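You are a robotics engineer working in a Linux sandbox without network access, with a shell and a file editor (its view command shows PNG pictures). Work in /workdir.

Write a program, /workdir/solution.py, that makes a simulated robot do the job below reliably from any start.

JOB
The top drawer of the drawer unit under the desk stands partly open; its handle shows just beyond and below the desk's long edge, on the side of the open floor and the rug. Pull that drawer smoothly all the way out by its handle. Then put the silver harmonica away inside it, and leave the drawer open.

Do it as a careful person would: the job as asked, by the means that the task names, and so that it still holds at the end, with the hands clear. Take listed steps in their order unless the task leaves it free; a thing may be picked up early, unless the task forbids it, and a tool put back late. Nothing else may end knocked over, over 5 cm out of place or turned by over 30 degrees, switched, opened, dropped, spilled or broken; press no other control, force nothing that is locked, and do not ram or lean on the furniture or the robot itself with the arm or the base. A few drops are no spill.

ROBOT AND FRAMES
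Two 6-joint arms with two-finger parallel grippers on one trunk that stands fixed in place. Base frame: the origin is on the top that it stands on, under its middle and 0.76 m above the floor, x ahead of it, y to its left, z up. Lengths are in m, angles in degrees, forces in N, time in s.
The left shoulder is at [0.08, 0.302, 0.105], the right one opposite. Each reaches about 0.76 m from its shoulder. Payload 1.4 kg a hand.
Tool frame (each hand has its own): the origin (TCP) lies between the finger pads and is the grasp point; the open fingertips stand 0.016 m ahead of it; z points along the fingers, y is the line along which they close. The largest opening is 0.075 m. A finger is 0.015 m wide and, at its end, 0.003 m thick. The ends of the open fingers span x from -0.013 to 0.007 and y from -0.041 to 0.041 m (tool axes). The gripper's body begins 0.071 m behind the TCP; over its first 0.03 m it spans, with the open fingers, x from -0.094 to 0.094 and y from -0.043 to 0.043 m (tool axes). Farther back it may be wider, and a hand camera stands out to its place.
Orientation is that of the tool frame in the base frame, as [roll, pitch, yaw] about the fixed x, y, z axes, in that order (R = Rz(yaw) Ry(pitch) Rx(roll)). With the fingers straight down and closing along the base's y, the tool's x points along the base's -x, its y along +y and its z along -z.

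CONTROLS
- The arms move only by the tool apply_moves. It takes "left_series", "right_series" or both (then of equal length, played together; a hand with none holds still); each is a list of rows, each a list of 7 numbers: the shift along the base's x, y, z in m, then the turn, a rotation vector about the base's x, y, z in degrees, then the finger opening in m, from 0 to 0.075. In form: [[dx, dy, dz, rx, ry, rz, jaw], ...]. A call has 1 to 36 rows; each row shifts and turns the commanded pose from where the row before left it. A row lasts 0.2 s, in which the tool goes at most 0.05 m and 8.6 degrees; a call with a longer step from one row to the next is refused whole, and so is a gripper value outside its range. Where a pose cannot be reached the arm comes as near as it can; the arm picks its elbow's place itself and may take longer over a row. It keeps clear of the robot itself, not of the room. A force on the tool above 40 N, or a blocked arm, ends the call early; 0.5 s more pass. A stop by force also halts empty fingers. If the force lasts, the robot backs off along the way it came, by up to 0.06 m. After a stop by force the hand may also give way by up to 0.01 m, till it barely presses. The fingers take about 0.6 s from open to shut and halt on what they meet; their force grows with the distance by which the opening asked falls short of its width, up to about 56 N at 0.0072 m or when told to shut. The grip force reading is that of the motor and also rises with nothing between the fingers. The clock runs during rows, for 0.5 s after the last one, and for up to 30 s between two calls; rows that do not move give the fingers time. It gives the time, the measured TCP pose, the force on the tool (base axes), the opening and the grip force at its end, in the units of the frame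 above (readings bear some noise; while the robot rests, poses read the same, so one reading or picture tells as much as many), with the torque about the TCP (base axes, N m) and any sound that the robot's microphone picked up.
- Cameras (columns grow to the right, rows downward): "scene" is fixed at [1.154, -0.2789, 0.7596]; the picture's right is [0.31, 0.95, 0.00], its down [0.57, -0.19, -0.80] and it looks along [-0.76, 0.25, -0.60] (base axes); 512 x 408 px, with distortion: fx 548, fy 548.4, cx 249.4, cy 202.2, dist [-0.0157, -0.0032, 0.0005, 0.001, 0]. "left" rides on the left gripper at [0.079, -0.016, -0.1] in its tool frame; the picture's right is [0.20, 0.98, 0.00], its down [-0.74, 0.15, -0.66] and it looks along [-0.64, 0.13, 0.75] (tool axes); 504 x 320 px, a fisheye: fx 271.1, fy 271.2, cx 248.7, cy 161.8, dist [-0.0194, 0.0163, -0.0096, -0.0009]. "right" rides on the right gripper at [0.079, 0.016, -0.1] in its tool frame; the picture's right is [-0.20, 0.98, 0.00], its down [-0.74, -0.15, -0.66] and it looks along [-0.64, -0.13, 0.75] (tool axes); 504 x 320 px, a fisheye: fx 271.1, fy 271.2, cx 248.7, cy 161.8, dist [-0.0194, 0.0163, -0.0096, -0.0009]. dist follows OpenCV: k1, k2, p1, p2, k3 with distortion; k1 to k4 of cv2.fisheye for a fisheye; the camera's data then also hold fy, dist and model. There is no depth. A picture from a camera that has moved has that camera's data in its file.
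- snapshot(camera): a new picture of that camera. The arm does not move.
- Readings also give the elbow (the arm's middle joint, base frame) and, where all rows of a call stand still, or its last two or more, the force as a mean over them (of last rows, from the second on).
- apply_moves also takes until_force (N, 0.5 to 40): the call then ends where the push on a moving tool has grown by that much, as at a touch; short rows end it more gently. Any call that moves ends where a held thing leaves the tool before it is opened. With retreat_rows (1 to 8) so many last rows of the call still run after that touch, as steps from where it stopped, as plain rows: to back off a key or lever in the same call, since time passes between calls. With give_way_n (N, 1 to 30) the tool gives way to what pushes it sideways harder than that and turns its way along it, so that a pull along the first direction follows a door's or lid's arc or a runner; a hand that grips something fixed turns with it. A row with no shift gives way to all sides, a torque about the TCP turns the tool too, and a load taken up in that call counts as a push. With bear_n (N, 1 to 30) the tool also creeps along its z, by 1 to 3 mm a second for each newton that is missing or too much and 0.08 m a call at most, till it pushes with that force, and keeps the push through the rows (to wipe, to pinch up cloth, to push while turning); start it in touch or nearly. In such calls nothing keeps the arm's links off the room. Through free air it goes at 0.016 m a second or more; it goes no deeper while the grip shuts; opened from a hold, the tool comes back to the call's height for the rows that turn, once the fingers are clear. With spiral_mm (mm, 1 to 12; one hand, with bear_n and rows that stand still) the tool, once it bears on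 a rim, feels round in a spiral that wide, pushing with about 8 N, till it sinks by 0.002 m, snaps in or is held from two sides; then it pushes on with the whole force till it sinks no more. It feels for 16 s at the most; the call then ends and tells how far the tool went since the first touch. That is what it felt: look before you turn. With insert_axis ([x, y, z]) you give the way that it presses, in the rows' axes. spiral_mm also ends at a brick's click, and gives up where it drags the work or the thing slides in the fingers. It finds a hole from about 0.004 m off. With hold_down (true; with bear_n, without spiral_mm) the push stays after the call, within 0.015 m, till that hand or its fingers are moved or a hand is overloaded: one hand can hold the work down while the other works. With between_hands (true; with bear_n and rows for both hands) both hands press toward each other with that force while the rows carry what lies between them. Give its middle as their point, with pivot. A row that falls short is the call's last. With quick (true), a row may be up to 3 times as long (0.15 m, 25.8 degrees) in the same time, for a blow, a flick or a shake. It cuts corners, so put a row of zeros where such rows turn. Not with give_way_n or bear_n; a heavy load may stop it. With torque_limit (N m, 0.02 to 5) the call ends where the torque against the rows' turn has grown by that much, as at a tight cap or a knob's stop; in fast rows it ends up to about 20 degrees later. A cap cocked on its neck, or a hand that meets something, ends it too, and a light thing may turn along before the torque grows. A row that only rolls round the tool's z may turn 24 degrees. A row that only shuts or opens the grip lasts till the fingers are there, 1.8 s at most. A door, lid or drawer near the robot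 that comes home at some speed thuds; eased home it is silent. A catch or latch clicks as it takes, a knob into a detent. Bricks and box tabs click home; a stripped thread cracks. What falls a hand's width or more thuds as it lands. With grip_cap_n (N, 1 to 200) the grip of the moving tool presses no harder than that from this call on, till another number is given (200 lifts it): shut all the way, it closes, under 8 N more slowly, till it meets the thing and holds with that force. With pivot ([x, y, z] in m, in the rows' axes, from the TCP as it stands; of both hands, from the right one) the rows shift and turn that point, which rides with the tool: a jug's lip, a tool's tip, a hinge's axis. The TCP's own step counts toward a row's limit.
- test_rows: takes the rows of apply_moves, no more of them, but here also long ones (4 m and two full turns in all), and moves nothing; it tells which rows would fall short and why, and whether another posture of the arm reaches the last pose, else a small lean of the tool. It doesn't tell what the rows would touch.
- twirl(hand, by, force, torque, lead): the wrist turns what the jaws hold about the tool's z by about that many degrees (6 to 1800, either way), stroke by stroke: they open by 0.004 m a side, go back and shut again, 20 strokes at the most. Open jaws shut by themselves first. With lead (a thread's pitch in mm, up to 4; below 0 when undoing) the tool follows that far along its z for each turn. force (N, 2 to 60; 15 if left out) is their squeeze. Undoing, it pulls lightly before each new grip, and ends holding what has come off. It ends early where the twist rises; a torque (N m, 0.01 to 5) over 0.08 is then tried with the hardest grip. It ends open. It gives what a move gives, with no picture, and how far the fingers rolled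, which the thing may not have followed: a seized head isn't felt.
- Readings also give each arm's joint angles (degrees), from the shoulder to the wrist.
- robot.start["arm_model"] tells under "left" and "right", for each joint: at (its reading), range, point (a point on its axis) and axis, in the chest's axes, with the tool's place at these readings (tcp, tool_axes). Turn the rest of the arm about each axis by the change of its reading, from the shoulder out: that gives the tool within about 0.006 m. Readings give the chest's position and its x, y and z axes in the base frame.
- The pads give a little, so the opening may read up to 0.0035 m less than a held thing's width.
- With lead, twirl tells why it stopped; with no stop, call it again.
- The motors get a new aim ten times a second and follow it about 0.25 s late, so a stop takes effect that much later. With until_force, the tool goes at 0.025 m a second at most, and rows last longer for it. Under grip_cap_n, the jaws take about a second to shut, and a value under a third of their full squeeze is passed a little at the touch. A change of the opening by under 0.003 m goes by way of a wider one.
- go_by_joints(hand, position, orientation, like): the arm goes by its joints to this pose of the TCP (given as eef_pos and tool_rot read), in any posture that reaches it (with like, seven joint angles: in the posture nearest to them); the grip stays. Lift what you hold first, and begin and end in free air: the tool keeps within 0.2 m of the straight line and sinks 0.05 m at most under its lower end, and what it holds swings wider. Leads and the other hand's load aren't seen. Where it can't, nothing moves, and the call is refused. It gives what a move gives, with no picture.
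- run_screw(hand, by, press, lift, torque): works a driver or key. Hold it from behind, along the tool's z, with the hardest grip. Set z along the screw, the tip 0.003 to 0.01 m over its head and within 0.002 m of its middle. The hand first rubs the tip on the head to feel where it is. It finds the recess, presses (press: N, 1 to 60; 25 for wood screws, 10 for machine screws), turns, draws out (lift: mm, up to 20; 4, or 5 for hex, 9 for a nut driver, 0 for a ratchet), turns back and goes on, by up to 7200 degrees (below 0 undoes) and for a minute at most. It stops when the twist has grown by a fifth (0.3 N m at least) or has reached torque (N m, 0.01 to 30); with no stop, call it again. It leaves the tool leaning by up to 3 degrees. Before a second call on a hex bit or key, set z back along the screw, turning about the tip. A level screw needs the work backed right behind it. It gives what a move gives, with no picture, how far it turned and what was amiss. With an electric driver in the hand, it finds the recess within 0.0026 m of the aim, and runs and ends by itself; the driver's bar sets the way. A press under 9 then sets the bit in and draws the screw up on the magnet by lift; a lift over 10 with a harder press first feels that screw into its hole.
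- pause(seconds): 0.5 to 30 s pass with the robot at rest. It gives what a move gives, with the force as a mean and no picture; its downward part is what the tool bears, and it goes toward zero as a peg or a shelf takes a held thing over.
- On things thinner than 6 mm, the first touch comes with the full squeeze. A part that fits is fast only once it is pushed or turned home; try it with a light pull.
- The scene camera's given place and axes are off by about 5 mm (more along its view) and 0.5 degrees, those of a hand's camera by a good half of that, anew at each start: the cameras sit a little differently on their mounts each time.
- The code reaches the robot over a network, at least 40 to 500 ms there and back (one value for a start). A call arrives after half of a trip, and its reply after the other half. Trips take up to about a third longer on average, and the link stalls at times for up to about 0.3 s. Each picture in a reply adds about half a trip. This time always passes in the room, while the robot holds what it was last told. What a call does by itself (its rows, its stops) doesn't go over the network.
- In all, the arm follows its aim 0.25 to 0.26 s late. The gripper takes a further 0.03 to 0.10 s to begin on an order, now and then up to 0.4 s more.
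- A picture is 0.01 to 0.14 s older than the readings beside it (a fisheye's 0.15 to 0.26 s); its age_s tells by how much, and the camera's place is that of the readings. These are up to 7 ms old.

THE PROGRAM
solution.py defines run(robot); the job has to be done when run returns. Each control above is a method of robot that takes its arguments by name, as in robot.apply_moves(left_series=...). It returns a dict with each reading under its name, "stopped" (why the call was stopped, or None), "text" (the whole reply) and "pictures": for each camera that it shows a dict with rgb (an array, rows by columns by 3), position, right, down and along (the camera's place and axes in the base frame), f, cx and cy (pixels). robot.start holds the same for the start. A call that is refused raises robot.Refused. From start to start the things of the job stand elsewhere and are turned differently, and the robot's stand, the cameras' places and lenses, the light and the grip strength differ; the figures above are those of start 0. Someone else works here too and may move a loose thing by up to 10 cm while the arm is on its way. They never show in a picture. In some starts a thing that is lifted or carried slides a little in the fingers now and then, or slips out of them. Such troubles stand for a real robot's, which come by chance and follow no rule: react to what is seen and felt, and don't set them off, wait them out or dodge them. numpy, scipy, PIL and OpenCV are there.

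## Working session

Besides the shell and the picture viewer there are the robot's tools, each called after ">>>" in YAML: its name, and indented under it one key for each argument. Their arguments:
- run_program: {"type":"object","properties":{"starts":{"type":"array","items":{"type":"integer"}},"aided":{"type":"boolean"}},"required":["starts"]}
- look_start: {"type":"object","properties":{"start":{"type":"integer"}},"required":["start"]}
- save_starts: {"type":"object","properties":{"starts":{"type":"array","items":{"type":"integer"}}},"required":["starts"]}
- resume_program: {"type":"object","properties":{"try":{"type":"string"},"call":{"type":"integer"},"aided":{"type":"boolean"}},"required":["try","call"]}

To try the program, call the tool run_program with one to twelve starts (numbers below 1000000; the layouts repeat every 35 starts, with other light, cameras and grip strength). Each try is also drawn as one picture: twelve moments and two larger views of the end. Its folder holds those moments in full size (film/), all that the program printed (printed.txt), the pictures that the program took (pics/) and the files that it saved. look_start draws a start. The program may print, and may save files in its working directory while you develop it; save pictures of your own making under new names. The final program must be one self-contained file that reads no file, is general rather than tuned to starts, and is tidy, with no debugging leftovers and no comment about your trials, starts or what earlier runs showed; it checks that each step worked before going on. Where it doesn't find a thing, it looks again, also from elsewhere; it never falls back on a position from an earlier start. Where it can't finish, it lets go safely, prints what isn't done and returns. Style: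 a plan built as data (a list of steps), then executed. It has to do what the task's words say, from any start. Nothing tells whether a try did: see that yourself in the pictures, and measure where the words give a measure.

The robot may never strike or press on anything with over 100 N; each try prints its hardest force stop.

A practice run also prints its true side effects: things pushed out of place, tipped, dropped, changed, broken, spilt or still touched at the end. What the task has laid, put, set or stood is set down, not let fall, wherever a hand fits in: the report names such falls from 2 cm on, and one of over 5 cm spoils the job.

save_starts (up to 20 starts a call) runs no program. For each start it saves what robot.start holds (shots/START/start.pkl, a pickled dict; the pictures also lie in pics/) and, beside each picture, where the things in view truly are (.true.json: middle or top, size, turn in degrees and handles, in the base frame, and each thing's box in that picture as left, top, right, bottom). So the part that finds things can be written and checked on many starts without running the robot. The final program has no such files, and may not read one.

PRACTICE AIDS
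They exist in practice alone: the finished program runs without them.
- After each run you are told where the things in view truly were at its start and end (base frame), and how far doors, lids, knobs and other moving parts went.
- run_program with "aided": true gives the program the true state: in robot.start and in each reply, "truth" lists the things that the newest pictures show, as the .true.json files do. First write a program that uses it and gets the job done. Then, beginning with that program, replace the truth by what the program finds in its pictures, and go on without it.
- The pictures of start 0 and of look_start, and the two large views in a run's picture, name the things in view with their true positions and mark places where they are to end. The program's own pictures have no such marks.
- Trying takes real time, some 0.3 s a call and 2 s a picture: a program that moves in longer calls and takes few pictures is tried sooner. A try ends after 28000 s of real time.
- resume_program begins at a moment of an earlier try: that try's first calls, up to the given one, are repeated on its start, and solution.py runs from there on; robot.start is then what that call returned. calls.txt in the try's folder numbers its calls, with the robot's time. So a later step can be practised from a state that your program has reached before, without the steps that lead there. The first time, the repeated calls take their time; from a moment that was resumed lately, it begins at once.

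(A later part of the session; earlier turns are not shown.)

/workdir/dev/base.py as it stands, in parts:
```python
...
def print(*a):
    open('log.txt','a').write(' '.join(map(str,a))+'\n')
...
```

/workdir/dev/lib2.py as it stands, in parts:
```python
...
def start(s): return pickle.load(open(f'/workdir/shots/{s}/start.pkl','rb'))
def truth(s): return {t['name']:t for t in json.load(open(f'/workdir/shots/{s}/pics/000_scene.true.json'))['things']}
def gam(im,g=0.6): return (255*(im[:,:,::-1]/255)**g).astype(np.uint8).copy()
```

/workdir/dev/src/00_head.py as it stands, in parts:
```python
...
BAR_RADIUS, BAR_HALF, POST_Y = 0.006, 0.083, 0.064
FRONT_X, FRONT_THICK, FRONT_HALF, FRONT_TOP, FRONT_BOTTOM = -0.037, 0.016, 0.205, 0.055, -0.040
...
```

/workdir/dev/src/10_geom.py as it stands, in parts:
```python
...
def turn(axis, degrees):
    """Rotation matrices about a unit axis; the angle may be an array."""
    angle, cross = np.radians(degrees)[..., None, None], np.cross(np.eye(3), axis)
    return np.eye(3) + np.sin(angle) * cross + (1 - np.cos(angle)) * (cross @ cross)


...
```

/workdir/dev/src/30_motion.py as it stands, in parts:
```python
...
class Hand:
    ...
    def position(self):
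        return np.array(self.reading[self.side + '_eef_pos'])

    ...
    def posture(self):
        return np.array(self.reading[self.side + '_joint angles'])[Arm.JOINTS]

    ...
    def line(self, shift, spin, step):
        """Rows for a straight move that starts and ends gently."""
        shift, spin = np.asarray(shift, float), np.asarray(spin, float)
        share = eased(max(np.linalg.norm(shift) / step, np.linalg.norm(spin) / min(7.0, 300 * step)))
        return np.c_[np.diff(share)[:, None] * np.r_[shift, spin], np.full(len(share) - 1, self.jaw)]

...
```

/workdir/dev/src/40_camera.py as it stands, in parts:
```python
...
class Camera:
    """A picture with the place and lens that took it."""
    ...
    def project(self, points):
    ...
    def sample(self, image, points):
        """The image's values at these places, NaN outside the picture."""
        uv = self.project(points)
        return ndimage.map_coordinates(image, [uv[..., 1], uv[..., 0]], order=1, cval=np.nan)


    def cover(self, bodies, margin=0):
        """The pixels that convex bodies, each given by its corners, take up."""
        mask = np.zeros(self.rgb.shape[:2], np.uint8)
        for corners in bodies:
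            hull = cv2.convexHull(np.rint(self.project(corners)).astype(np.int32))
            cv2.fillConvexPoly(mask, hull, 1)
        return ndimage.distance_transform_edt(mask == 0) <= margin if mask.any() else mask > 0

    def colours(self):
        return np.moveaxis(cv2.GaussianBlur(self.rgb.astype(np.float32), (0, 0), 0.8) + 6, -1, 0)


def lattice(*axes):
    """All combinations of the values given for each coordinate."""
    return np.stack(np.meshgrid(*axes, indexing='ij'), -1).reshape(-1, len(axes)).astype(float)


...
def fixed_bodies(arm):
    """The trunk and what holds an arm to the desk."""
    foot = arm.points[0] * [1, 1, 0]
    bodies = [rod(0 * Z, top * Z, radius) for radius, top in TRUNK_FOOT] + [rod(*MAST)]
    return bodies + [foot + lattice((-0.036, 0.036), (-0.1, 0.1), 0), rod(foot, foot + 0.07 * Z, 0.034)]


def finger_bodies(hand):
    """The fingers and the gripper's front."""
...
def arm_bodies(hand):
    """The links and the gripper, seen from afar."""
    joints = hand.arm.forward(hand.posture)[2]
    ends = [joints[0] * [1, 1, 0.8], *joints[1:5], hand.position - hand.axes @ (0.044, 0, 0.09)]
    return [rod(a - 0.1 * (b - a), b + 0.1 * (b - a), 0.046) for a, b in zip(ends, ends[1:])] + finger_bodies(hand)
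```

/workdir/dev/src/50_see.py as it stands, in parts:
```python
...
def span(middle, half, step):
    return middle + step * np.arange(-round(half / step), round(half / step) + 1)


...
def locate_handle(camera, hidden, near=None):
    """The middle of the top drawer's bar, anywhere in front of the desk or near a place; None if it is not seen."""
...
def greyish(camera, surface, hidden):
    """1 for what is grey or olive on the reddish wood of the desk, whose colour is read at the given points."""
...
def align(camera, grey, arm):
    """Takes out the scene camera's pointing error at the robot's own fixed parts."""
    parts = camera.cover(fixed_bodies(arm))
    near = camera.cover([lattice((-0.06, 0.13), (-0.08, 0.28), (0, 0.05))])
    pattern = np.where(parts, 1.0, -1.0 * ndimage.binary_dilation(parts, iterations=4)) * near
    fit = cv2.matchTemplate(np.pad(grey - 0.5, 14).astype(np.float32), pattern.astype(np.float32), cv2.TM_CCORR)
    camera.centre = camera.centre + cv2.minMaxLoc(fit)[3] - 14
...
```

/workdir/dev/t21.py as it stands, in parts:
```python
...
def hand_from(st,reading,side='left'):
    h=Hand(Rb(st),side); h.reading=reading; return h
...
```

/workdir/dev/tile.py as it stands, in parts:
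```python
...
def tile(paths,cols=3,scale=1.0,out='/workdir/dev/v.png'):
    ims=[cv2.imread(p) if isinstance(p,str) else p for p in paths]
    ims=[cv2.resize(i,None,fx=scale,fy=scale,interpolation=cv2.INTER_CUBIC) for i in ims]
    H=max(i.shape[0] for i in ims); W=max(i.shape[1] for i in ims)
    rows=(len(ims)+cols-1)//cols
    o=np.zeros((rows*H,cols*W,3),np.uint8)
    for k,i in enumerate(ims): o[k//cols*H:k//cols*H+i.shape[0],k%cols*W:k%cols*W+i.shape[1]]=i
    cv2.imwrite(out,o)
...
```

```bash
cd /workdir; cat dev/devrun.py dev/aided1.py dev/lib2.py dev/t18.py dev/t21.py dev/t22.py dev/t24.py
```

```text
import pickle, traceback
np.set_printoptions(precision=4,suppress=True,linewidth=200)
class Spy:
    def __init__(s,robot):
        s.r=robot; s.start=robot.start; s.Refused=robot.Refused; s.last=robot.start; s.n=0; s.tag='start'; s.truth={}; s.keep(robot.start)
    def keep(s,r):
        for t in r.get('truth',[]): s.truth[t['name']]=t
    def log(s,*a): open('log.txt','a').write(' '.join(str(round(float(x),4)) if isinstance(x,float) else str(x) for x in a)+'\n')
    def snapshot(s,camera):
        s.n+=1; r=s.r.snapshot(camera=camera); s.keep(r)
        pickle.dump(dict(tag=s.tag,cam=camera,pic=r['pictures'][camera],reading={k:v for k,v in s.last.items() if k not in('pictures','text','truth')},truth=dict(s.truth),seen=[t['name'] for t in r.get('truth',[])]),open(f's{s.n:03d}_{camera}.pkl','wb'))
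        return r
    def apply_moves(s,**k):
        s.n+=1; r=s.r.apply_moves(**k); s.last=r; s.keep(r); h='left' if 'left_series' in k else 'right'
        rows=np.array(k[h+'_series'])
        open('moves.txt','a').write(f"{s.n} {s.tag} {h} t={r['time']} n={len(rows)} d={rows[:,:3].sum(0)} p={r[h+'_eef_pos']} F={r[h+'_wrist_force']} T={r[h+'_wrist_torque']} w={r[h+'_grip_width']} g={r[h+'_grip_force']} r={r[h+'_tool_rot']} q={r[h+'_joint angles']} {(r['stopped'] or '')[:60]}\n")
        if r['stopped'] and 'as was asked' not in r['stopped']: s.log('  STOP',s.n,r['stopped'])
        return r
    def test_rows(s,**k):
        s.n+=1; r=s.r.test_rows(**k)
        if 'fall short' in r['text']: s.log('  TEST',r['text'][:30],r['text'][r['text'].find('('):][:110])
        return r
    def pause(s,**k):
        s.n+=1; r=s.r.pause(**k); s.last=r; return r
class TJob(Job):
    def note(s,*a): s.robot.log(' ',*a)
    def see_handle(s):
        s.scene()
        if not hasattr(s,'sv'):
            s.sv=1; s.robot.tag='survey_handle'
            s.left.travel(np.array([0.42,0.17,0.06]),tool_axes(90.0),s.room,step=0.035); s.left.look()
        return np.array(s.robot.truth['top pedestal drawer']['handles'][0])
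    def see_handle_close(s): s.left.look(); return np.array(s.robot.truth['top pedestal drawer']['handles'][0])
    def th(s):
        h=s.robot.truth['harmonica']; s.note('harm',h['centre'],h['yaw']); return Lie(np.array(h['centre'])-[0,0,0.0105],h['yaw'])
    def see_harmonica(s):
        s.scene()
        if not hasattr(s,'sv2'):
            s.sv2=1; s.robot.tag='survey_harm'
            try: s.left.travel(np.array([0.17,0.14,0.17]),tool_axes(180.0),s.room,step=0.035); s.left.look()
            except Trouble as e: s.note('survey',e)
        return s.th()
    def see_harmonica_close(s): s.left.look(); return s.th()
def run(robot):
    spy=Spy(robot); job=TJob(spy)
    for _ in range(5):
        try:
            for step in PLAN:
                if not step.needless(job):
                    spy.tag=step.action.__name__; spy.log(spy.tag,spy.n)
                    getattr(job,spy.tag)()
            return
        except (Trouble,robot.Refused) as e:
            spy.log('TROUBLE',e); spy.tag='clear'; job.left.look(); job.get_clear()
        except Exception: spy.log(traceback.format_exc()[-500:]); return
import sys,json,glob,pickle,time,numpy as np,cv2
from scipy.spatial.transform import Rotation as Rot
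from scipy import ndimage
np.set_printoptions(precision=4,suppress=True,linewidth=170)
for f in sorted(glob.glob('/workdir/dev/src/*.py')): exec(compile(open(f).read(),f,'exec'))
if 'Camera' not in globals(): exec(open('/workdir/dev/cam.py').read())
from tile import tile
def start(s): return pickle.load(open(f'/workdir/shots/{s}/start.pkl','rb'))
def truth(s): return {t['name']:t for t in json.load(open(f'/workdir/shots/{s}/pics/000_scene.true.json'))['things']}
def gam(im,g=0.6): return (255*(im[:,:,::-1]/255)**g).astype(np.uint8).copy()
from lib2 import *
ims=[]
for f in sys.argv[1:]:
    d=pickle.load(open(f,'rb')); ims.append(d['pic']['rgb'][:,:,::-1].copy())
tile(ims,3,1.0)
from lib2 import *
class Rb:
    def __init__(s,st): s.start=st
def hand_from(st,reading,side='left'):
    h=Hand(Rb(st),side); h.reading=reading; return h
def outline(im,m,col=(0,255,0),k=1):
    m=cv2.resize(m.astype(np.uint8),None,fx=k,fy=k,interpolation=cv2.INTER_NEAREST)
    cv2.drawContours(im,cv2.findContours(m,cv2.RETR_LIST,cv2.CHAIN_APPROX_NONE)[0],-1,col,1); return im
if __name__=='__main__':
    ims=[]
    for s in (0,7,11,16):
        st=start(s); c=Camera(st['pictures']['scene']); h=hand_from(st,st)
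        im=cv2.resize(gam(c.rgb,0.7),None,fx=2,fy=2); outline(im,c.cover(fixed_bodies(h.arm)),k=2); outline(im,c.cover(arm_bodies(h)),(0,255,255),k=2)
        u,v=(2*c.project([0.03,0.17,0.05])).astype(int); ims.append(cv2.copyMakeBorder(im,300,300,300,300,0)[v+300-180:v+300+140,u+300-252:u+300+252])
    for s,f in ((3,'010_start3/s027'),(8,'010_start8/s048'),(9,'010_start9/s056'),(10,'008_start10/s026'),(5,'008_start5/s026')):
        d=pickle.load(open(f'../runs/{f}_left.pkl','rb')); c=Camera(d['pic']); h=hand_from(start(s),d['reading'])
        im=gam(c.rgb,0.6); outline(im,c.cover(finger_bodies(h))); outline(im,c.cover(fixed_bodies(h.arm)[:3]+fixed_bodies(h.arm)[4:]),(255,255,0)); ims.append(im)
    tile(ims,3,1.0)
from t21 import *
import lib2
t0=time.time()
for s in range(25):
    st=start(s); c=Camera(st['pictures']['scene']); L=hand_from(st,st); R=hand_from(st,st,'right')
    hid=c.cover(arm_bodies(L)+arm_bodies(R))
    h=locate_handle(c,hid); T=np.array(truth(s)['top pedestal drawer']['handles'][0]); sc=SCORES[-1]
    h2=locate_handle(c,hid|c.cover([T+lattice((-0.006,0.006),(-0.09,0.09),(-0.006,0.006))],2)); f1=SCORES[-1]
    surf=lattice(span(0.02,0.12,0.006),span(0.12,0.2,0.006),0)
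    g=greyish(c,surf,hid|c.cover(fixed_bodies(L.arm),5)); c0=c.centre.copy(); align(c,g,L.arm)
    hid=c.cover(arm_bodies(L)+arm_bodies(R)+fixed_bodies(L.arm)+fixed_bodies(R.arm),1.5)
    lie,score=locate_harmonica(c,hid,g,lattice(span(0.02,0.18,0.008),span(0.14,0.26,0.008),0),np.arange(0,180,15))
    H=truth(s)['harmonica']
    sv=SCORES[-1]; l2,f2=locate_harmonica(c,hid|c.cover([lie.place+lattice((-0.055,0.055),(-0.017,0.017),(0,0.022))@turn(Z,lie.yaw).T],3),g,lattice(span(0.02,0.18,0.008),span(0.14,0.26,0.008),0),np.arange(0,180,15))
    print(s,'handle',np.round(1000*(sc[2][:2]-T[:2])),round(sc[2][3]),round(sc[0],2),round(sc[1],2),'F',round(f1[0],2),round(f1[1],2),'|','harm',np.round(1000*(lie.place[:2]-H['centre'][:2])),round((lie.yaw-H['yaw']+90)%180-90),round(score,2),np.array(sv[1]),'F',round(f2,2),l2.place[:2].round(2))
print(time.time()-t0)
from t21 import *
def show(f,lo=0,hi=1): return cv2.cvtColor((np.clip((np.nan_to_num(f,nan=0.3)-lo)/(hi-lo),0,1)*255).astype(np.uint8),cv2.COLOR_GRAY2BGR)
def draw(im,c,lie,col=(0,255,0)):
    P=np.array([[-1,-1],[-1,1],[0,1],[1,1],[1,-1],[0,-1]])*HARMONICA[:2]/2; P=np.c_[P,np.full(6,0.018)]@turn(Z,lie.yaw).T+lie.place
    cv2.polylines(im,[np.rint(c.project(P)*8).astype(np.int32)],True,col,1,cv2.LINE_AA,3)
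if __name__=='__main__':
  ims=[]
  for s,f in ((3,'010_start3/s046'),(8,'010_start8/s048'),(8,'010_start8/s050'),(8,'010_start8/s071'),(9,'010_start9/s043'),(9,'010_start9/s045'),(9,'010_start9/s056'),(10,'008_start10/s024'),(10,'008_start10/s026'),(5,'008_start5/s026')):
    d=pickle.load(open(f'../runs/{f}_left.pkl','rb')); c=Camera(d['pic']); h=hand_from(start(s),d['reading']); H=d['truth']['harmonica']
    hid=c.cover(finger_bodies(h),3); near=np.array(H['centre'])*[1,1,0]
    g=greyish(c,lattice(span(0.02,0.12,0.006),span(0.12,0.2,0.006),0),hid|c.cover(fixed_bodies(h.arm)[:3]+fixed_bodies(h.arm)[4:]))
    lie,sc=locate_harmonica(c,hid,g,lattice(span(near[0],0.11,0.007),span(near[1],0.11,0.007),0),np.arange(0,180,12))
    print(f,np.round(1000*(lie.place-near))[:2],round((lie.yaw-H['yaw']+90)%180-90),round(sc,2),np.array(SCORES[-1][1]))
    im=gam(c.rgb,0.7); draw(im,c,lie); ims+=[im[:230,65:440],show(np.where(hid,np.nan,g))[:230,65:440]]
  tile(ims,4,1.0)
```

View /workdir/start0/pics/000_scene.png

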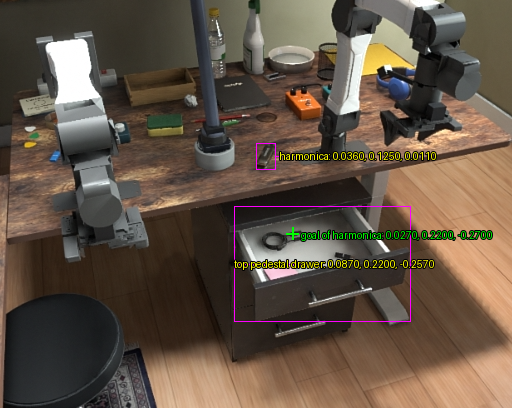

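```bash
cd /workdir; ls runs; ls runs/010_start8; cat runs/010_start8/log.txt; cat dev/tile.py
```

```text
003_start0
004_start0
004_start19
005_start19
005_start3
006_start3
007_start2
008_start10
008_start5
008_start9
009_start9
010_start3
010_start8
010_start9
011_start8
012_start8
013_start8
calls.txt
film
film.png
log.txt
moves.txt
pics
printed.txt
s004_left.pkl
s005_scene.pkl
s008_left.pkl
s012_left.pkl
s014_left.pkl
s016_left.pkl
s026_left.pkl
s028_left.pkl
s030_left.pkl
s033_left.pkl
s036_left.pkl
s039_left.pkl
s042_scene.pkl
s048_left.pkl
s050_left.pkl
s054_left.pkl
s056_left.pkl
s058_left.pkl
s061_left.pkl
s065_scene.pkl
s071_left.pkl
s073_left.pkl
s076_left.pkl
s080_scene.pkl
s085_left.pkl
s087_left.pkl
s090_left.pkl
s094_scene.pkl
s099_left.pkl
s101_left.pkl
s104_left.pkl
solution.py
make_room 0
TROUBLE the right arm did not get to where it should
make_room 4
find_handle 4
grip_handle 8
pull_drawer 18
  draw [ 0.3281  0.1976 -0.239 ] 0.268 0.2499 None [180.0, -0.2, -88.6] [-9.4, 2.3, 8.2]
hook_handle 22
  touch True [-0.0003 -0.0007  0.0022] [3.1, 0.8, 2.4]
ease_to_stop 33
  draw [ 0.5167  0.1972 -0.2435] 0.1 0.0091 stopped in row 8 (left hand):  [-173.9, 0.2, -90.4] [2.0, -0.4, -3.2]
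  draw [ 0.5258  0.1982 -0.2437] 0.09 -0.0005 stopped in row 6 (left hand):  [-177.8, 0.4, -91.0] [3.7, 0.0, -2.3]
find_harmonica 39
  survey a pose is out of reach
  harm [-0.057, 0.254, 0.011] -147.0
hover 42
  grasp [ 0.    0.   22.    0.    0.01 -9.  ]
  harm [-0.057, 0.254, 0.011] -147.0
pick 48
  harm [-0.057, 0.254, 0.011] -147.0
  touch True [0.0019 0.0017 0.0085] [-0.3, -0.6, -0.2]
  width 0.0274 [0.0009 0.0006 0.0099]
  width 0.0274
carry 58
  STOP 60 stopped in row 15 (left hand): the held thing left the tool; the commanded pose is now the measured one
TROUBLE the left arm was stopped (stopped in row 15 (left hand): the held thing left the tool; the commanded pose is now the measured one)
make_room 62
find_harmonica 62
  harm [-0.067, 0.121, 0.011] -99.0
hover 65
  grasp [  0.   0. -24.   0.   0.   8.]
  harm [-0.067, 0.121, 0.011] -99.0
pick 71
  harm [-0.067, 0.121, 0.011] -99.0
  touch True [-0.0014 -0.0035  0.0277] [1.7, 1.2, 0.5]
TROUBLE the fingers came down on something
make_room 77
find_harmonica 77
  harm [-0.068, 0.121, 0.011] -99.0
hover 80
  grasp [  0.   0. -24.   0.   0.   8.]
  harm [-0.068, 0.121, 0.011] -99.0
pick 85
  harm [-0.068, 0.121, 0.011] -99.0
  touch True [-0.001  -0.0031  0.0277] [3.4, 1.7, 1.2]
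TROUBLE the fingers came down on something
make_room 91
find_harmonica 91
  harm [-0.068, 0.121, 0.011] -99.0
hover 94
  grasp [  0.   0. -24.   0.   0.   8.]
  harm [-0.068, 0.121, 0.011] -99.0
pick 99
  harm [-0.068, 0.121, 0.011] -99.0
  touch True [-0.0008 -0.0048  0.0275] [2.2, 2.7, 0.8]
TROUBLE the fingers came down on something
import sys,cv2,numpy as np
def tile(paths,cols=3,scale=1.0,out='/workdir/dev/v.png'):
    ims=[cv2.imread(p) if isinstance(p,str) else p for p in paths]
    ims=[cv2.resize(i,None,fx=scale,fy=scale,interpolation=cv2.INTER_CUBIC) for i in ims]
    H=max(i.shape[0] for i in ims); W=max(i.shape[1] for i in ims)
    rows=(len(ims)+cols-1)//cols
    o=np.zeros((rows*H,cols*W,3),np.uint8)
    for k,i in enumerate(ims): o[k//cols*H:k//cols*H+i.shape[0],k%cols*W:k%cols*W+i.shape[1]]=i
    cv2.imwrite(out,o)
if __name__=='__main__': tile(sys.argv[3:],int(sys.argv[1]),float(sys.argv[2]))
```

```bash
cd /workdir/dev; cat > t25.py <<'E'
from t21 import *
ims=[]
for f in sorted(glob.glob('../runs/010_start*/s*_left.pkl')+glob.glob('../runs/009_start*/s*_left.pkl')):
    d=pickle.load(open(f,'rb'))
    if d['tag'] not in('grip_handle','hook_handle','ease_to_stop','survey_handle'): continue
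    s=int(f.split('start')[1].split('/')[0]); c=Camera(d['pic']); h=hand_from(start(s),d['reading'])
    T=np.array(d['truth']['top pedestal drawer']['handles'][0])
    t0=time.time()
    r=locate_handle(c,c.cover(finger_bodies(h),3),T+[0.012,-0.01,0]); sc=SCORES[-1]
    print(f[8:-9],d['tag'],'h',round(h.position[2]-T[2],3),np.round(1000*(sc[2][:2]-T[:2])),round(sc[2][3]),round(sc[0],2),round(sc[1],2),round(time.time()-t0,2))
    if '010' in f[:12] and s in (3,8):
        im=gam(c.rgb,0.8); P=sc[2][:3]+np.array([[0,y,0] for y in np.linspace(-BAR_HALF,BAR_HALF,9)])@turn(Z,sc[2][3]).T
        cv2.polylines(im,[np.rint(c.project(P)*8).astype(np.int32)],False,(0,255,0),1,cv2.LINE_AA,3); ims.append(im)
tile(ims[:20],5,0.6)
E
python3 t25.py
```

```text
010_start3/s005 survey_handle h 0.305 [-11. -10.] 4 1.51 1.15 0.1
010_start3/s009 grip_handle h 0.107 [4. 1.] 6 1.53 1.19 0.09
010_start3/s011 grip_handle h 0.061 [5. 2.] 6 1.5 1.18 0.09
010_start3/s013 grip_handle h 0.03 [7. 3.] 6 1.36 1.12 0.1
010_start3/s023 hook_handle h 0.107 [4. 1.] 2 1.43 1.07 0.09
010_start3/s025 hook_handle h 0.085 [ 2. -2.] 1 1.28 1.04 0.09
010_start3/s027 hook_handle h 0.042 [  5. -56.] -4 0.97 0.61 0.07
010_start3/s031 hook_handle h -0.002 [ 14. -36.] 8 0.58 0.22 0.07
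010_start3/s034 ease_to_stop h -0.003 [ 14. -46.] 5 1.13 0.91 0.06
010_start3/s037 ease_to_stop h 0.107 [4. 3.] 2 1.48 1.11 0.06
010_start8/s008 survey_handle h 0.304 [10. -9.] 2 1.74 1.28 0.09
010_start8/s012 grip_handle h 0.11 [5. 1.] 3 1.75 1.33 0.09
010_start8/s014 grip_handle h 0.06 [4. 4.] 4 1.63 1.28 0.09
010_start8/s016 grip_handle h 0.03 [2. 4.] 4 1.53 1.24 0.09
010_start8/s026 hook_handle h 0.106 [12.  7.] 2 1.81 1.3 0.07
010_start8/s028 hook_handle h 0.086 [8. 6.] 1 1.66 1.27 0.06
010_start8/s030 hook_handle h 0.041 [ 11. -28.] 1 1.6 1.1 0.06
010_start8/s033 hook_handle h 0.001 [ 18. -39.] 8 1.23 0.84 0.06
010_start8/s036 ease_to_stop h 0.001 [ 15. -39.] 3 1.73 1.17 0.06
010_start8/s039 ease_to_stop h 0.111 [11.  1.] 3 1.8 1.26 0.06
010_start9/s004 survey_handle h 0.305 [14. -3.] -1 1.75 1.33 0.06
010_start9/s008 grip_handle h 0.109 [ 4. -5.] -2 1.66 1.28 0.07
010_start9/s010 grip_handle h 0.059 [ 2. -4.] -1 1.58 1.26 0.06
010_start9/s012 grip_handle h 0.029 [ 1. -4.] 0 1.45 1.19 0.06
010_start9/s021 hook_handle h 0.107 [ 9. -2.] 0 1.68 1.28 0.06
010_start9/s023 hook_handle h 0.084 [  8. -20.] -1 1.56 1.11 0.06
010_start9/s025 hook_handle h 0.042 [  7. -24.] -2 1.49 1.01 0.06
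010_start9/s029 hook_handle h -0.002 [  7. -26.] -2 1.46 1.09 0.06
010_start9/s032 ease_to_stop h 0.001 [  7. -48.] -1 1.61 1.16 0.06
010_start9/s035 ease_to_stop h 0.111 [ 7. -2.] -4 1.74 1.27 0.06
```

View /workdir/dev/v.png

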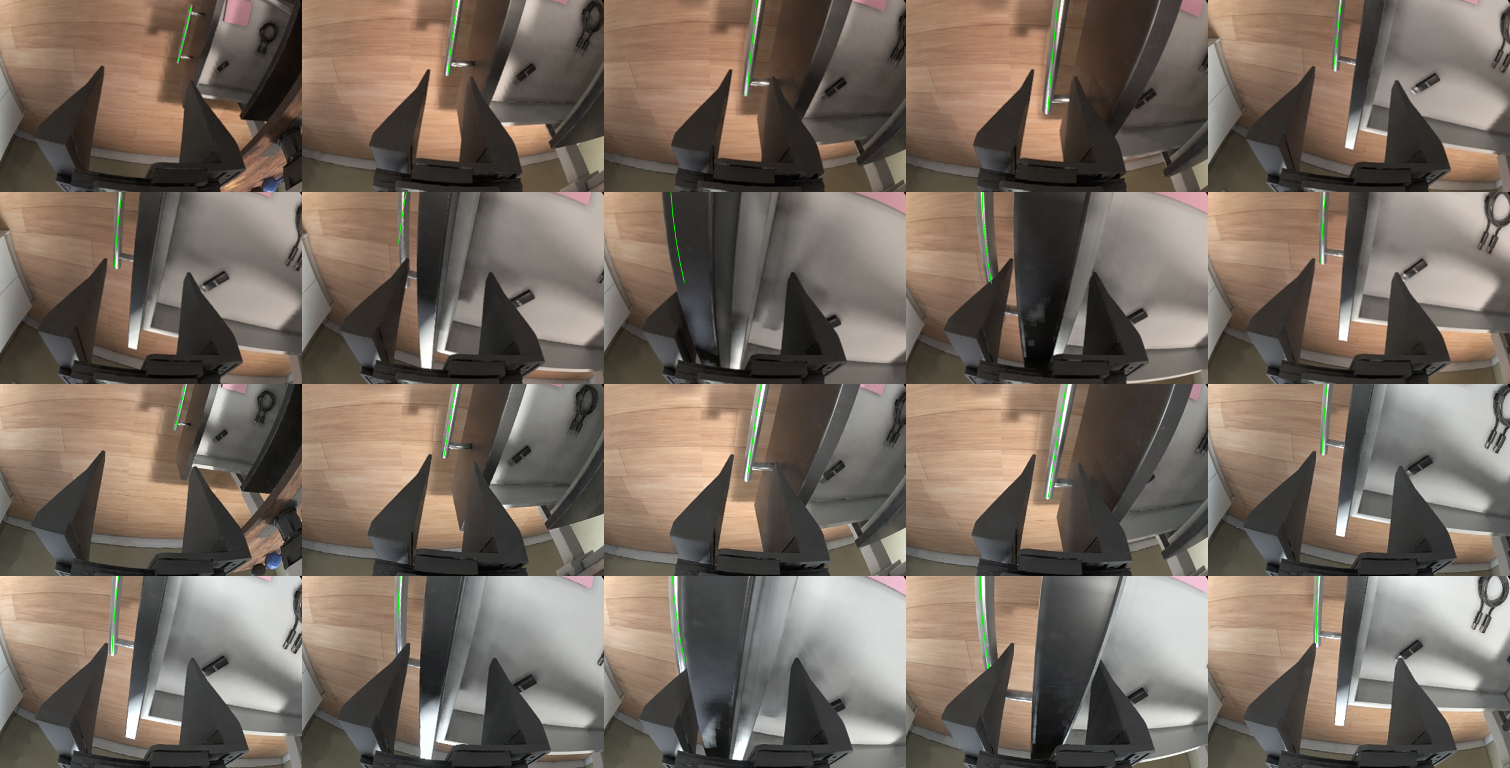

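```bash
cd /workdir/dev
cat > t26.py <<'E'
from t21 import *
ims=[]
for s in (8,17,19,21,0,3):
    st=start(s); c=Camera(st['pictures']['scene']); L=hand_from(st,st); R=hand_from(st,st,'right')
    hid=c.cover(arm_bodies(L)+arm_bodies(R))
    surf=lattice(span(0.02,0.12,0.006),span(0.12,0.2,0.006),0)
    g=greyish(c,surf,hid|c.cover(fixed_bodies(L.arm),5)); align(c,g,L.arm)
    xs=np.arange(-0.3,0.24,0.002); ys=np.arange(-0.1,0.42,0.002)
    P=lattice(xs,ys,0).reshape(len(xs),len(ys),3)
    im=np.stack([c.sample(c.rgb[...,k].astype(np.float32),P) for k in range(3)],-1)
    red,green,blue=np.log(c.colours()); warm=red-green; yellow=green-blue
    warm-=np.nanmedian(c.sample(warm,surf)); yellow-=np.nanmedian(c.sample(yellow,surf))
    f=np.stack([c.sample(g,P),np.clip(c.sample(yellow,P),0,1),np.clip(c.sample(warm,P)*2,0,1)],-1)
    a=gam(np.nan_to_num(im).astype(np.uint8),0.7); b=(255*np.nan_to_num(f)).astype(np.uint8)
    for k in (a,b):
        for x in (-0.1,0,0.1): cv2.line(k,(0,int((x+0.3)/0.002)),(10,int((x+0.3)/0.002)),(255,255,255))
    ims+=[a,b]
tile(ims,4,1.4)
E
python3 t26.py
```

```text
(no output)
```

View /workdir/dev/v.png

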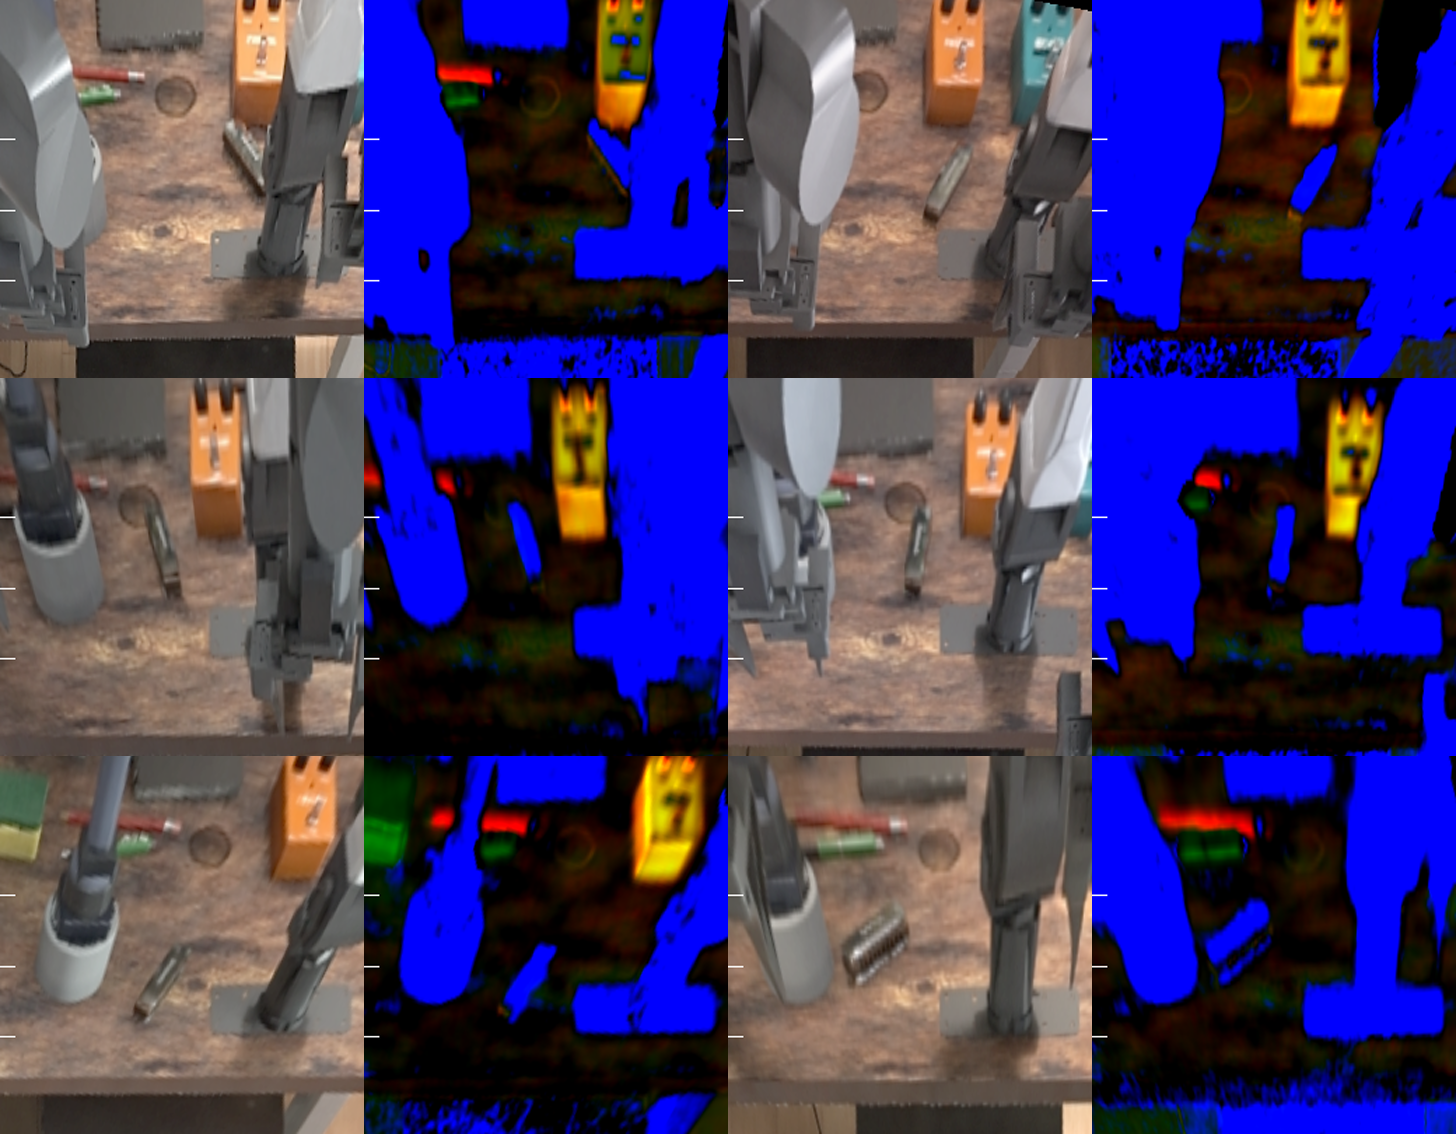

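```bash
cd /workdir/dev; python3 - <<'E'
import glob,pickle
for f in sorted(glob.glob('../runs/0*_start*/s*.pkl')):
    try:
        d=pickle.load(open(f,'rb'))
        if d['tag'] in('carry','set_down','check'): print(f,d['tag'])
    except Exception as e: pass
E
cat ../runs/010_start9/log.txt | tail -22
```

```text
../runs/010_start9/s068_left.pkl carry
../runs/010_start9/s073_left.pkl set_down
../runs/010_start9/s075_left.pkl set_down
../runs/010_start9/s078_scene.pkl check
  grasp [180.   0.  12.   0.   0.   6.]
  harm [0.11, 0.131, 0.011] 122.0
pick 43
  harm [0.114, 0.04, 0.011] 122.0
TROUBLE the harmonica has moved
make_room 47
find_harmonica 47
  harm [0.114, 0.04, 0.011] 122.0
hover 50
  grasp [180.     0.    12.     0.    -0.01   6.  ]
  harm [0.114, 0.04, 0.011] 122.0
pick 54
  harm [0.114, 0.04, 0.011] 122.0
  touch True [-0.0005 -0.001  -0.0009] [0.6, 1.2, 0.7]
  width 0.0276 [ 0.0007 -0.0017 -0.0001]
  width 0.0276
carry 64
  width 0.0273
set_down 68
  width 0.0273
  touch True [-0.0026 -0.0001  0.0041] [-1.2, 1.0, -0.5]
check 75
```

```bash
cd /workdir/dev; python3 t18.py ../runs/010_start9/s068_left.pkl ../runs/010_start9/s073_left.pkl ../runs/010_start9/s075_left.pkl ../runs/010_start9/s078_scene.pkl ../runs/010_start8/s042_scene.pkl ../runs/010_start3/s040_scene.pkl
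```

```text
(no output)
```

View /workdir/dev/v.png

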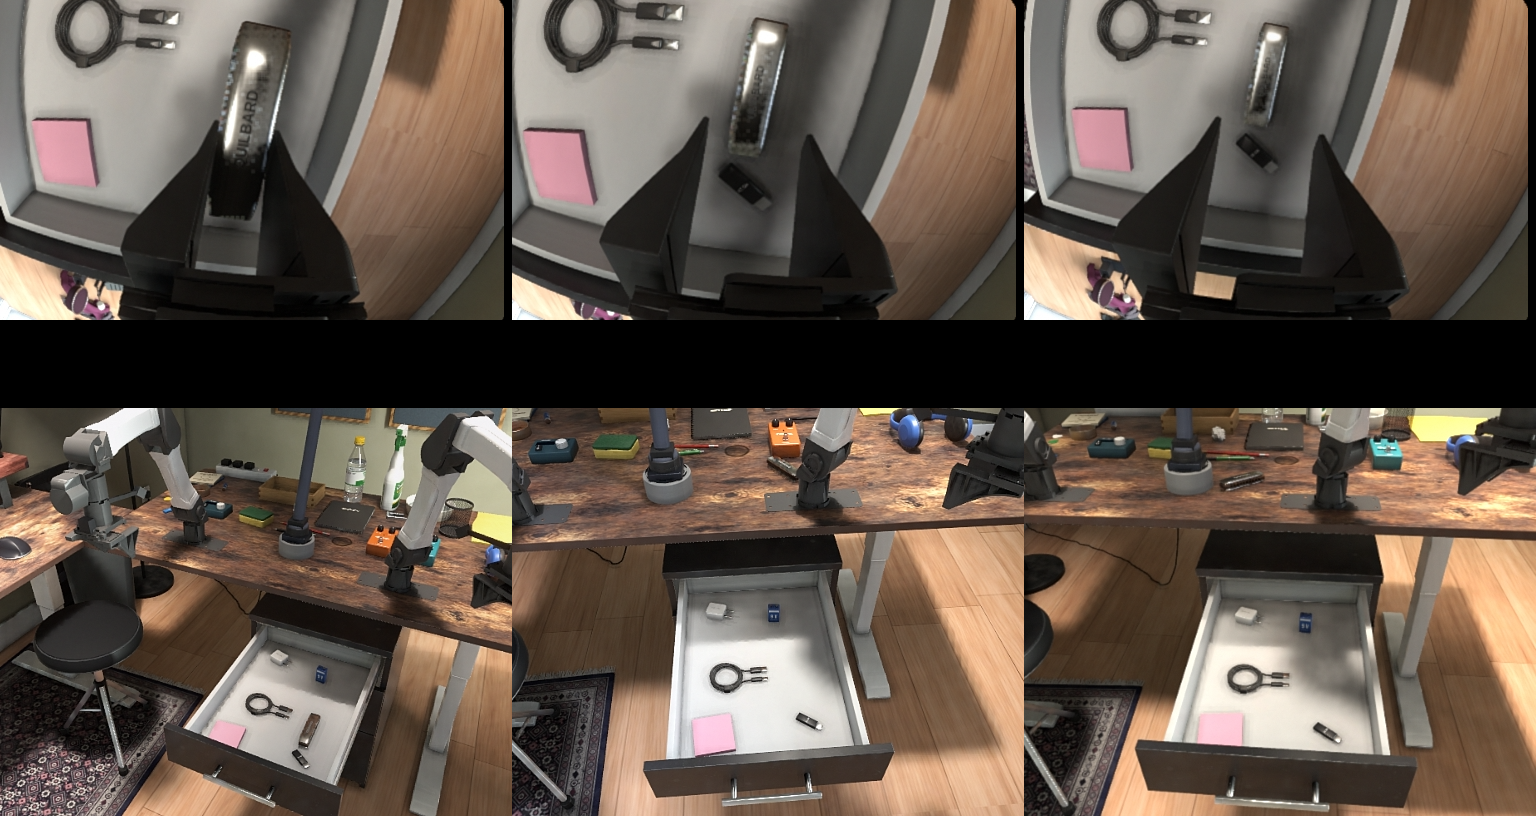

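```bash
cd /workdir/dev; cat > t27.py <<'E'
from t21 import *
for s in range(25):
    st=start(s); c=Camera(st['pictures']['scene']); T=np.array(truth(s)['top pedestal drawer']['handles'][0])+[0.245,0,0]
    L=hand_from(st,st); R=hand_from(st,st,'right')
    print(s,c.position.round(2),c.project([T-[0,.083,0],T+[0,.083,0],T+[FRONT_X,0,FRONT_TOP],T+[-0.15,0.16,-0.026]]).round().astype(int).tolist(),c.rgb.shape[:2],R.position.round(2),R.posture.round().astype(int)[[0,3]],L.position.round(2))
E
python3 t27.py
```

```text
0 [ 1.15 -0.28  0.76] [[352, 392], [421, 371], [382, 352], [413, 320]] (408, 512) [ 0.4  -0.3   0.13] [ 0 82] [0.31 0.33 0.18]
1 [0.83 0.04 0.71] [[281, 387], [349, 381], [316, 361], [361, 323]] (408, 512) [ 0.4  -0.3   0.13] [ 0 82] [0.26 0.33 0.18]
2 [1.16 0.33 0.73] [[177, 375], [248, 389], [215, 354], [292, 347]] (408, 512) [ 0.4  -0.3   0.13] [ 0 82] [0.26 0.29 0.18]
3 [0.93 0.25 0.39] [[191, 389], [303, 397], [248, 350], [344, 327]] (408, 512) [0.27 0.01 0.12] [51 82] [0.26 0.39 0.12]
4 [0.91 0.11 0.57] [[263, 385], [339, 385], [302, 357], [356, 329]] (408, 512) [ 0.4  -0.3   0.13] [ 0 82] [0.28 0.4  0.18]
5 [ 1.25 -0.09  0.67] [[324, 386], [401, 379], [361, 351], [408, 332]] (408, 512) [ 0.4  -0.3   0.13] [ 0 82] [0.32 0.33 0.18]
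6 [0.92 0.12 0.56] [[253, 386], [329, 383], [291, 356], [345, 327]] (408, 512) [ 0.4  -0.3   0.13] [ 0 82] [0.26 0.29 0.18]
7 [ 1.02 -0.02  0.47] [[316, 387], [395, 383], [355, 353], [400, 329]] (408, 512) [ 0.4  -0.3   0.13] [ 0 82] [0.32 0.36 0.18]
8 [0.85 0.14 0.51] [[206, 395], [306, 388], [255, 356], [332, 312]] (408, 512) [0.28 0.03 0.12] [51 78] [0.27 0.35 0.13]
9 [1.21 0.42 0.67] [[206, 367], [276, 396], [247, 352], [332, 363]] (408, 512) [ 0.4  -0.3   0.13] [ 0 82] [0.28 0.28 0.18]
10 [0.96 0.09 0.47] [[252, 381], [334, 394], [295, 355], [363, 341]] (408, 512) [ 0.4  -0.3   0.13] [ 0 82] [0.27 0.29 0.18]
11 [ 0.99 -0.13  0.98] [[306, 389], [373, 369], [337, 354], [373, 311]] (408, 512) [ 0.4  -0.3   0.13] [ 0 82] [0.29 0.39 0.18]
12 [0.83 0.38 0.56] [[148, 367], [231, 408], [196, 355], [303, 355]] (408, 512) [0.27 0.01 0.12] [50 82] [0.34 0.35 0.12]
13 [0.87 0.26 0.54] [[175, 379], [250, 394], [214, 357], [292, 341]] (408, 512) [ 0.4  -0.3   0.13] [ 0 82] [0.27 0.29 0.18]
14 [1.26 0.23 0.65] [[269, 376], [348, 389], [311, 351], [383, 348]] (408, 512) [ 0.4  -0.3   0.13] [ 0 82] [0.28 0.39 0.18]
15 [ 1.15 -0.33  0.74] [[355, 389], [421, 365], [383, 347], [408, 316]] (408, 512) [ 0.4  -0.3   0.13] [ 0 82] [0.26 0.35 0.18]
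16 [ 0.71 -0.06  0.75] [[276, 391], [339, 373], [305, 361], [342, 312]] (408, 512) [ 0.4  -0.3   0.13] [ 0 83] [0.28 0.28 0.18]
17 [ 0.81 -0.01  0.55] [[253, 400], [348, 381], [298, 357], [359, 303]] (408, 512) [ 0.27 -0.04  0.12] [45 78] [0.3  0.26 0.13]
18 [0.84 0.02 0.65] [[249, 388], [319, 381], [283, 360], [333, 324]] (408, 512) [ 0.4  -0.3   0.13] [ 0 82] [0.27 0.37 0.18]
19 [1.26 0.31 0.58] [[160, 353], [247, 365], [206, 324], [296, 320]] (408, 512) [ 0.27 -0.05  0.12] [44 77] [0.4  0.35 0.12]
20 [ 0.89 -0.18  0.55] [[331, 397], [397, 367], [359, 352], [380, 311]] (408, 512) [ 0.4  -0.3   0.13] [ 0 82] [0.25 0.38 0.18]
21 [0.89 0.14 0.53] [[230, 387], [326, 394], [280, 357], [360, 323]] (408, 512) [0.27 0.   0.12] [50 82] [0.39 0.36 0.12]
22 [0.91 0.01 0.62] [[272, 389], [344, 381], [307, 359], [354, 323]] (408, 512) [ 0.4  -0.3   0.13] [ 0 82] [0.3  0.34 0.18]
23 [0.77 0.22 0.59] [[224, 381], [316, 398], [273, 359], [359, 329]] (408, 512) [0.27 0.02 0.12] [51 83] [0.27 0.28 0.12]
24 [1.34 0.5  1.1 ] [[176, 344], [232, 360], [208, 330], [273, 329]] (408, 512) [ 0.4  -0.3   0.13] [ 0 82] [0.29 0.33 0.18]
```

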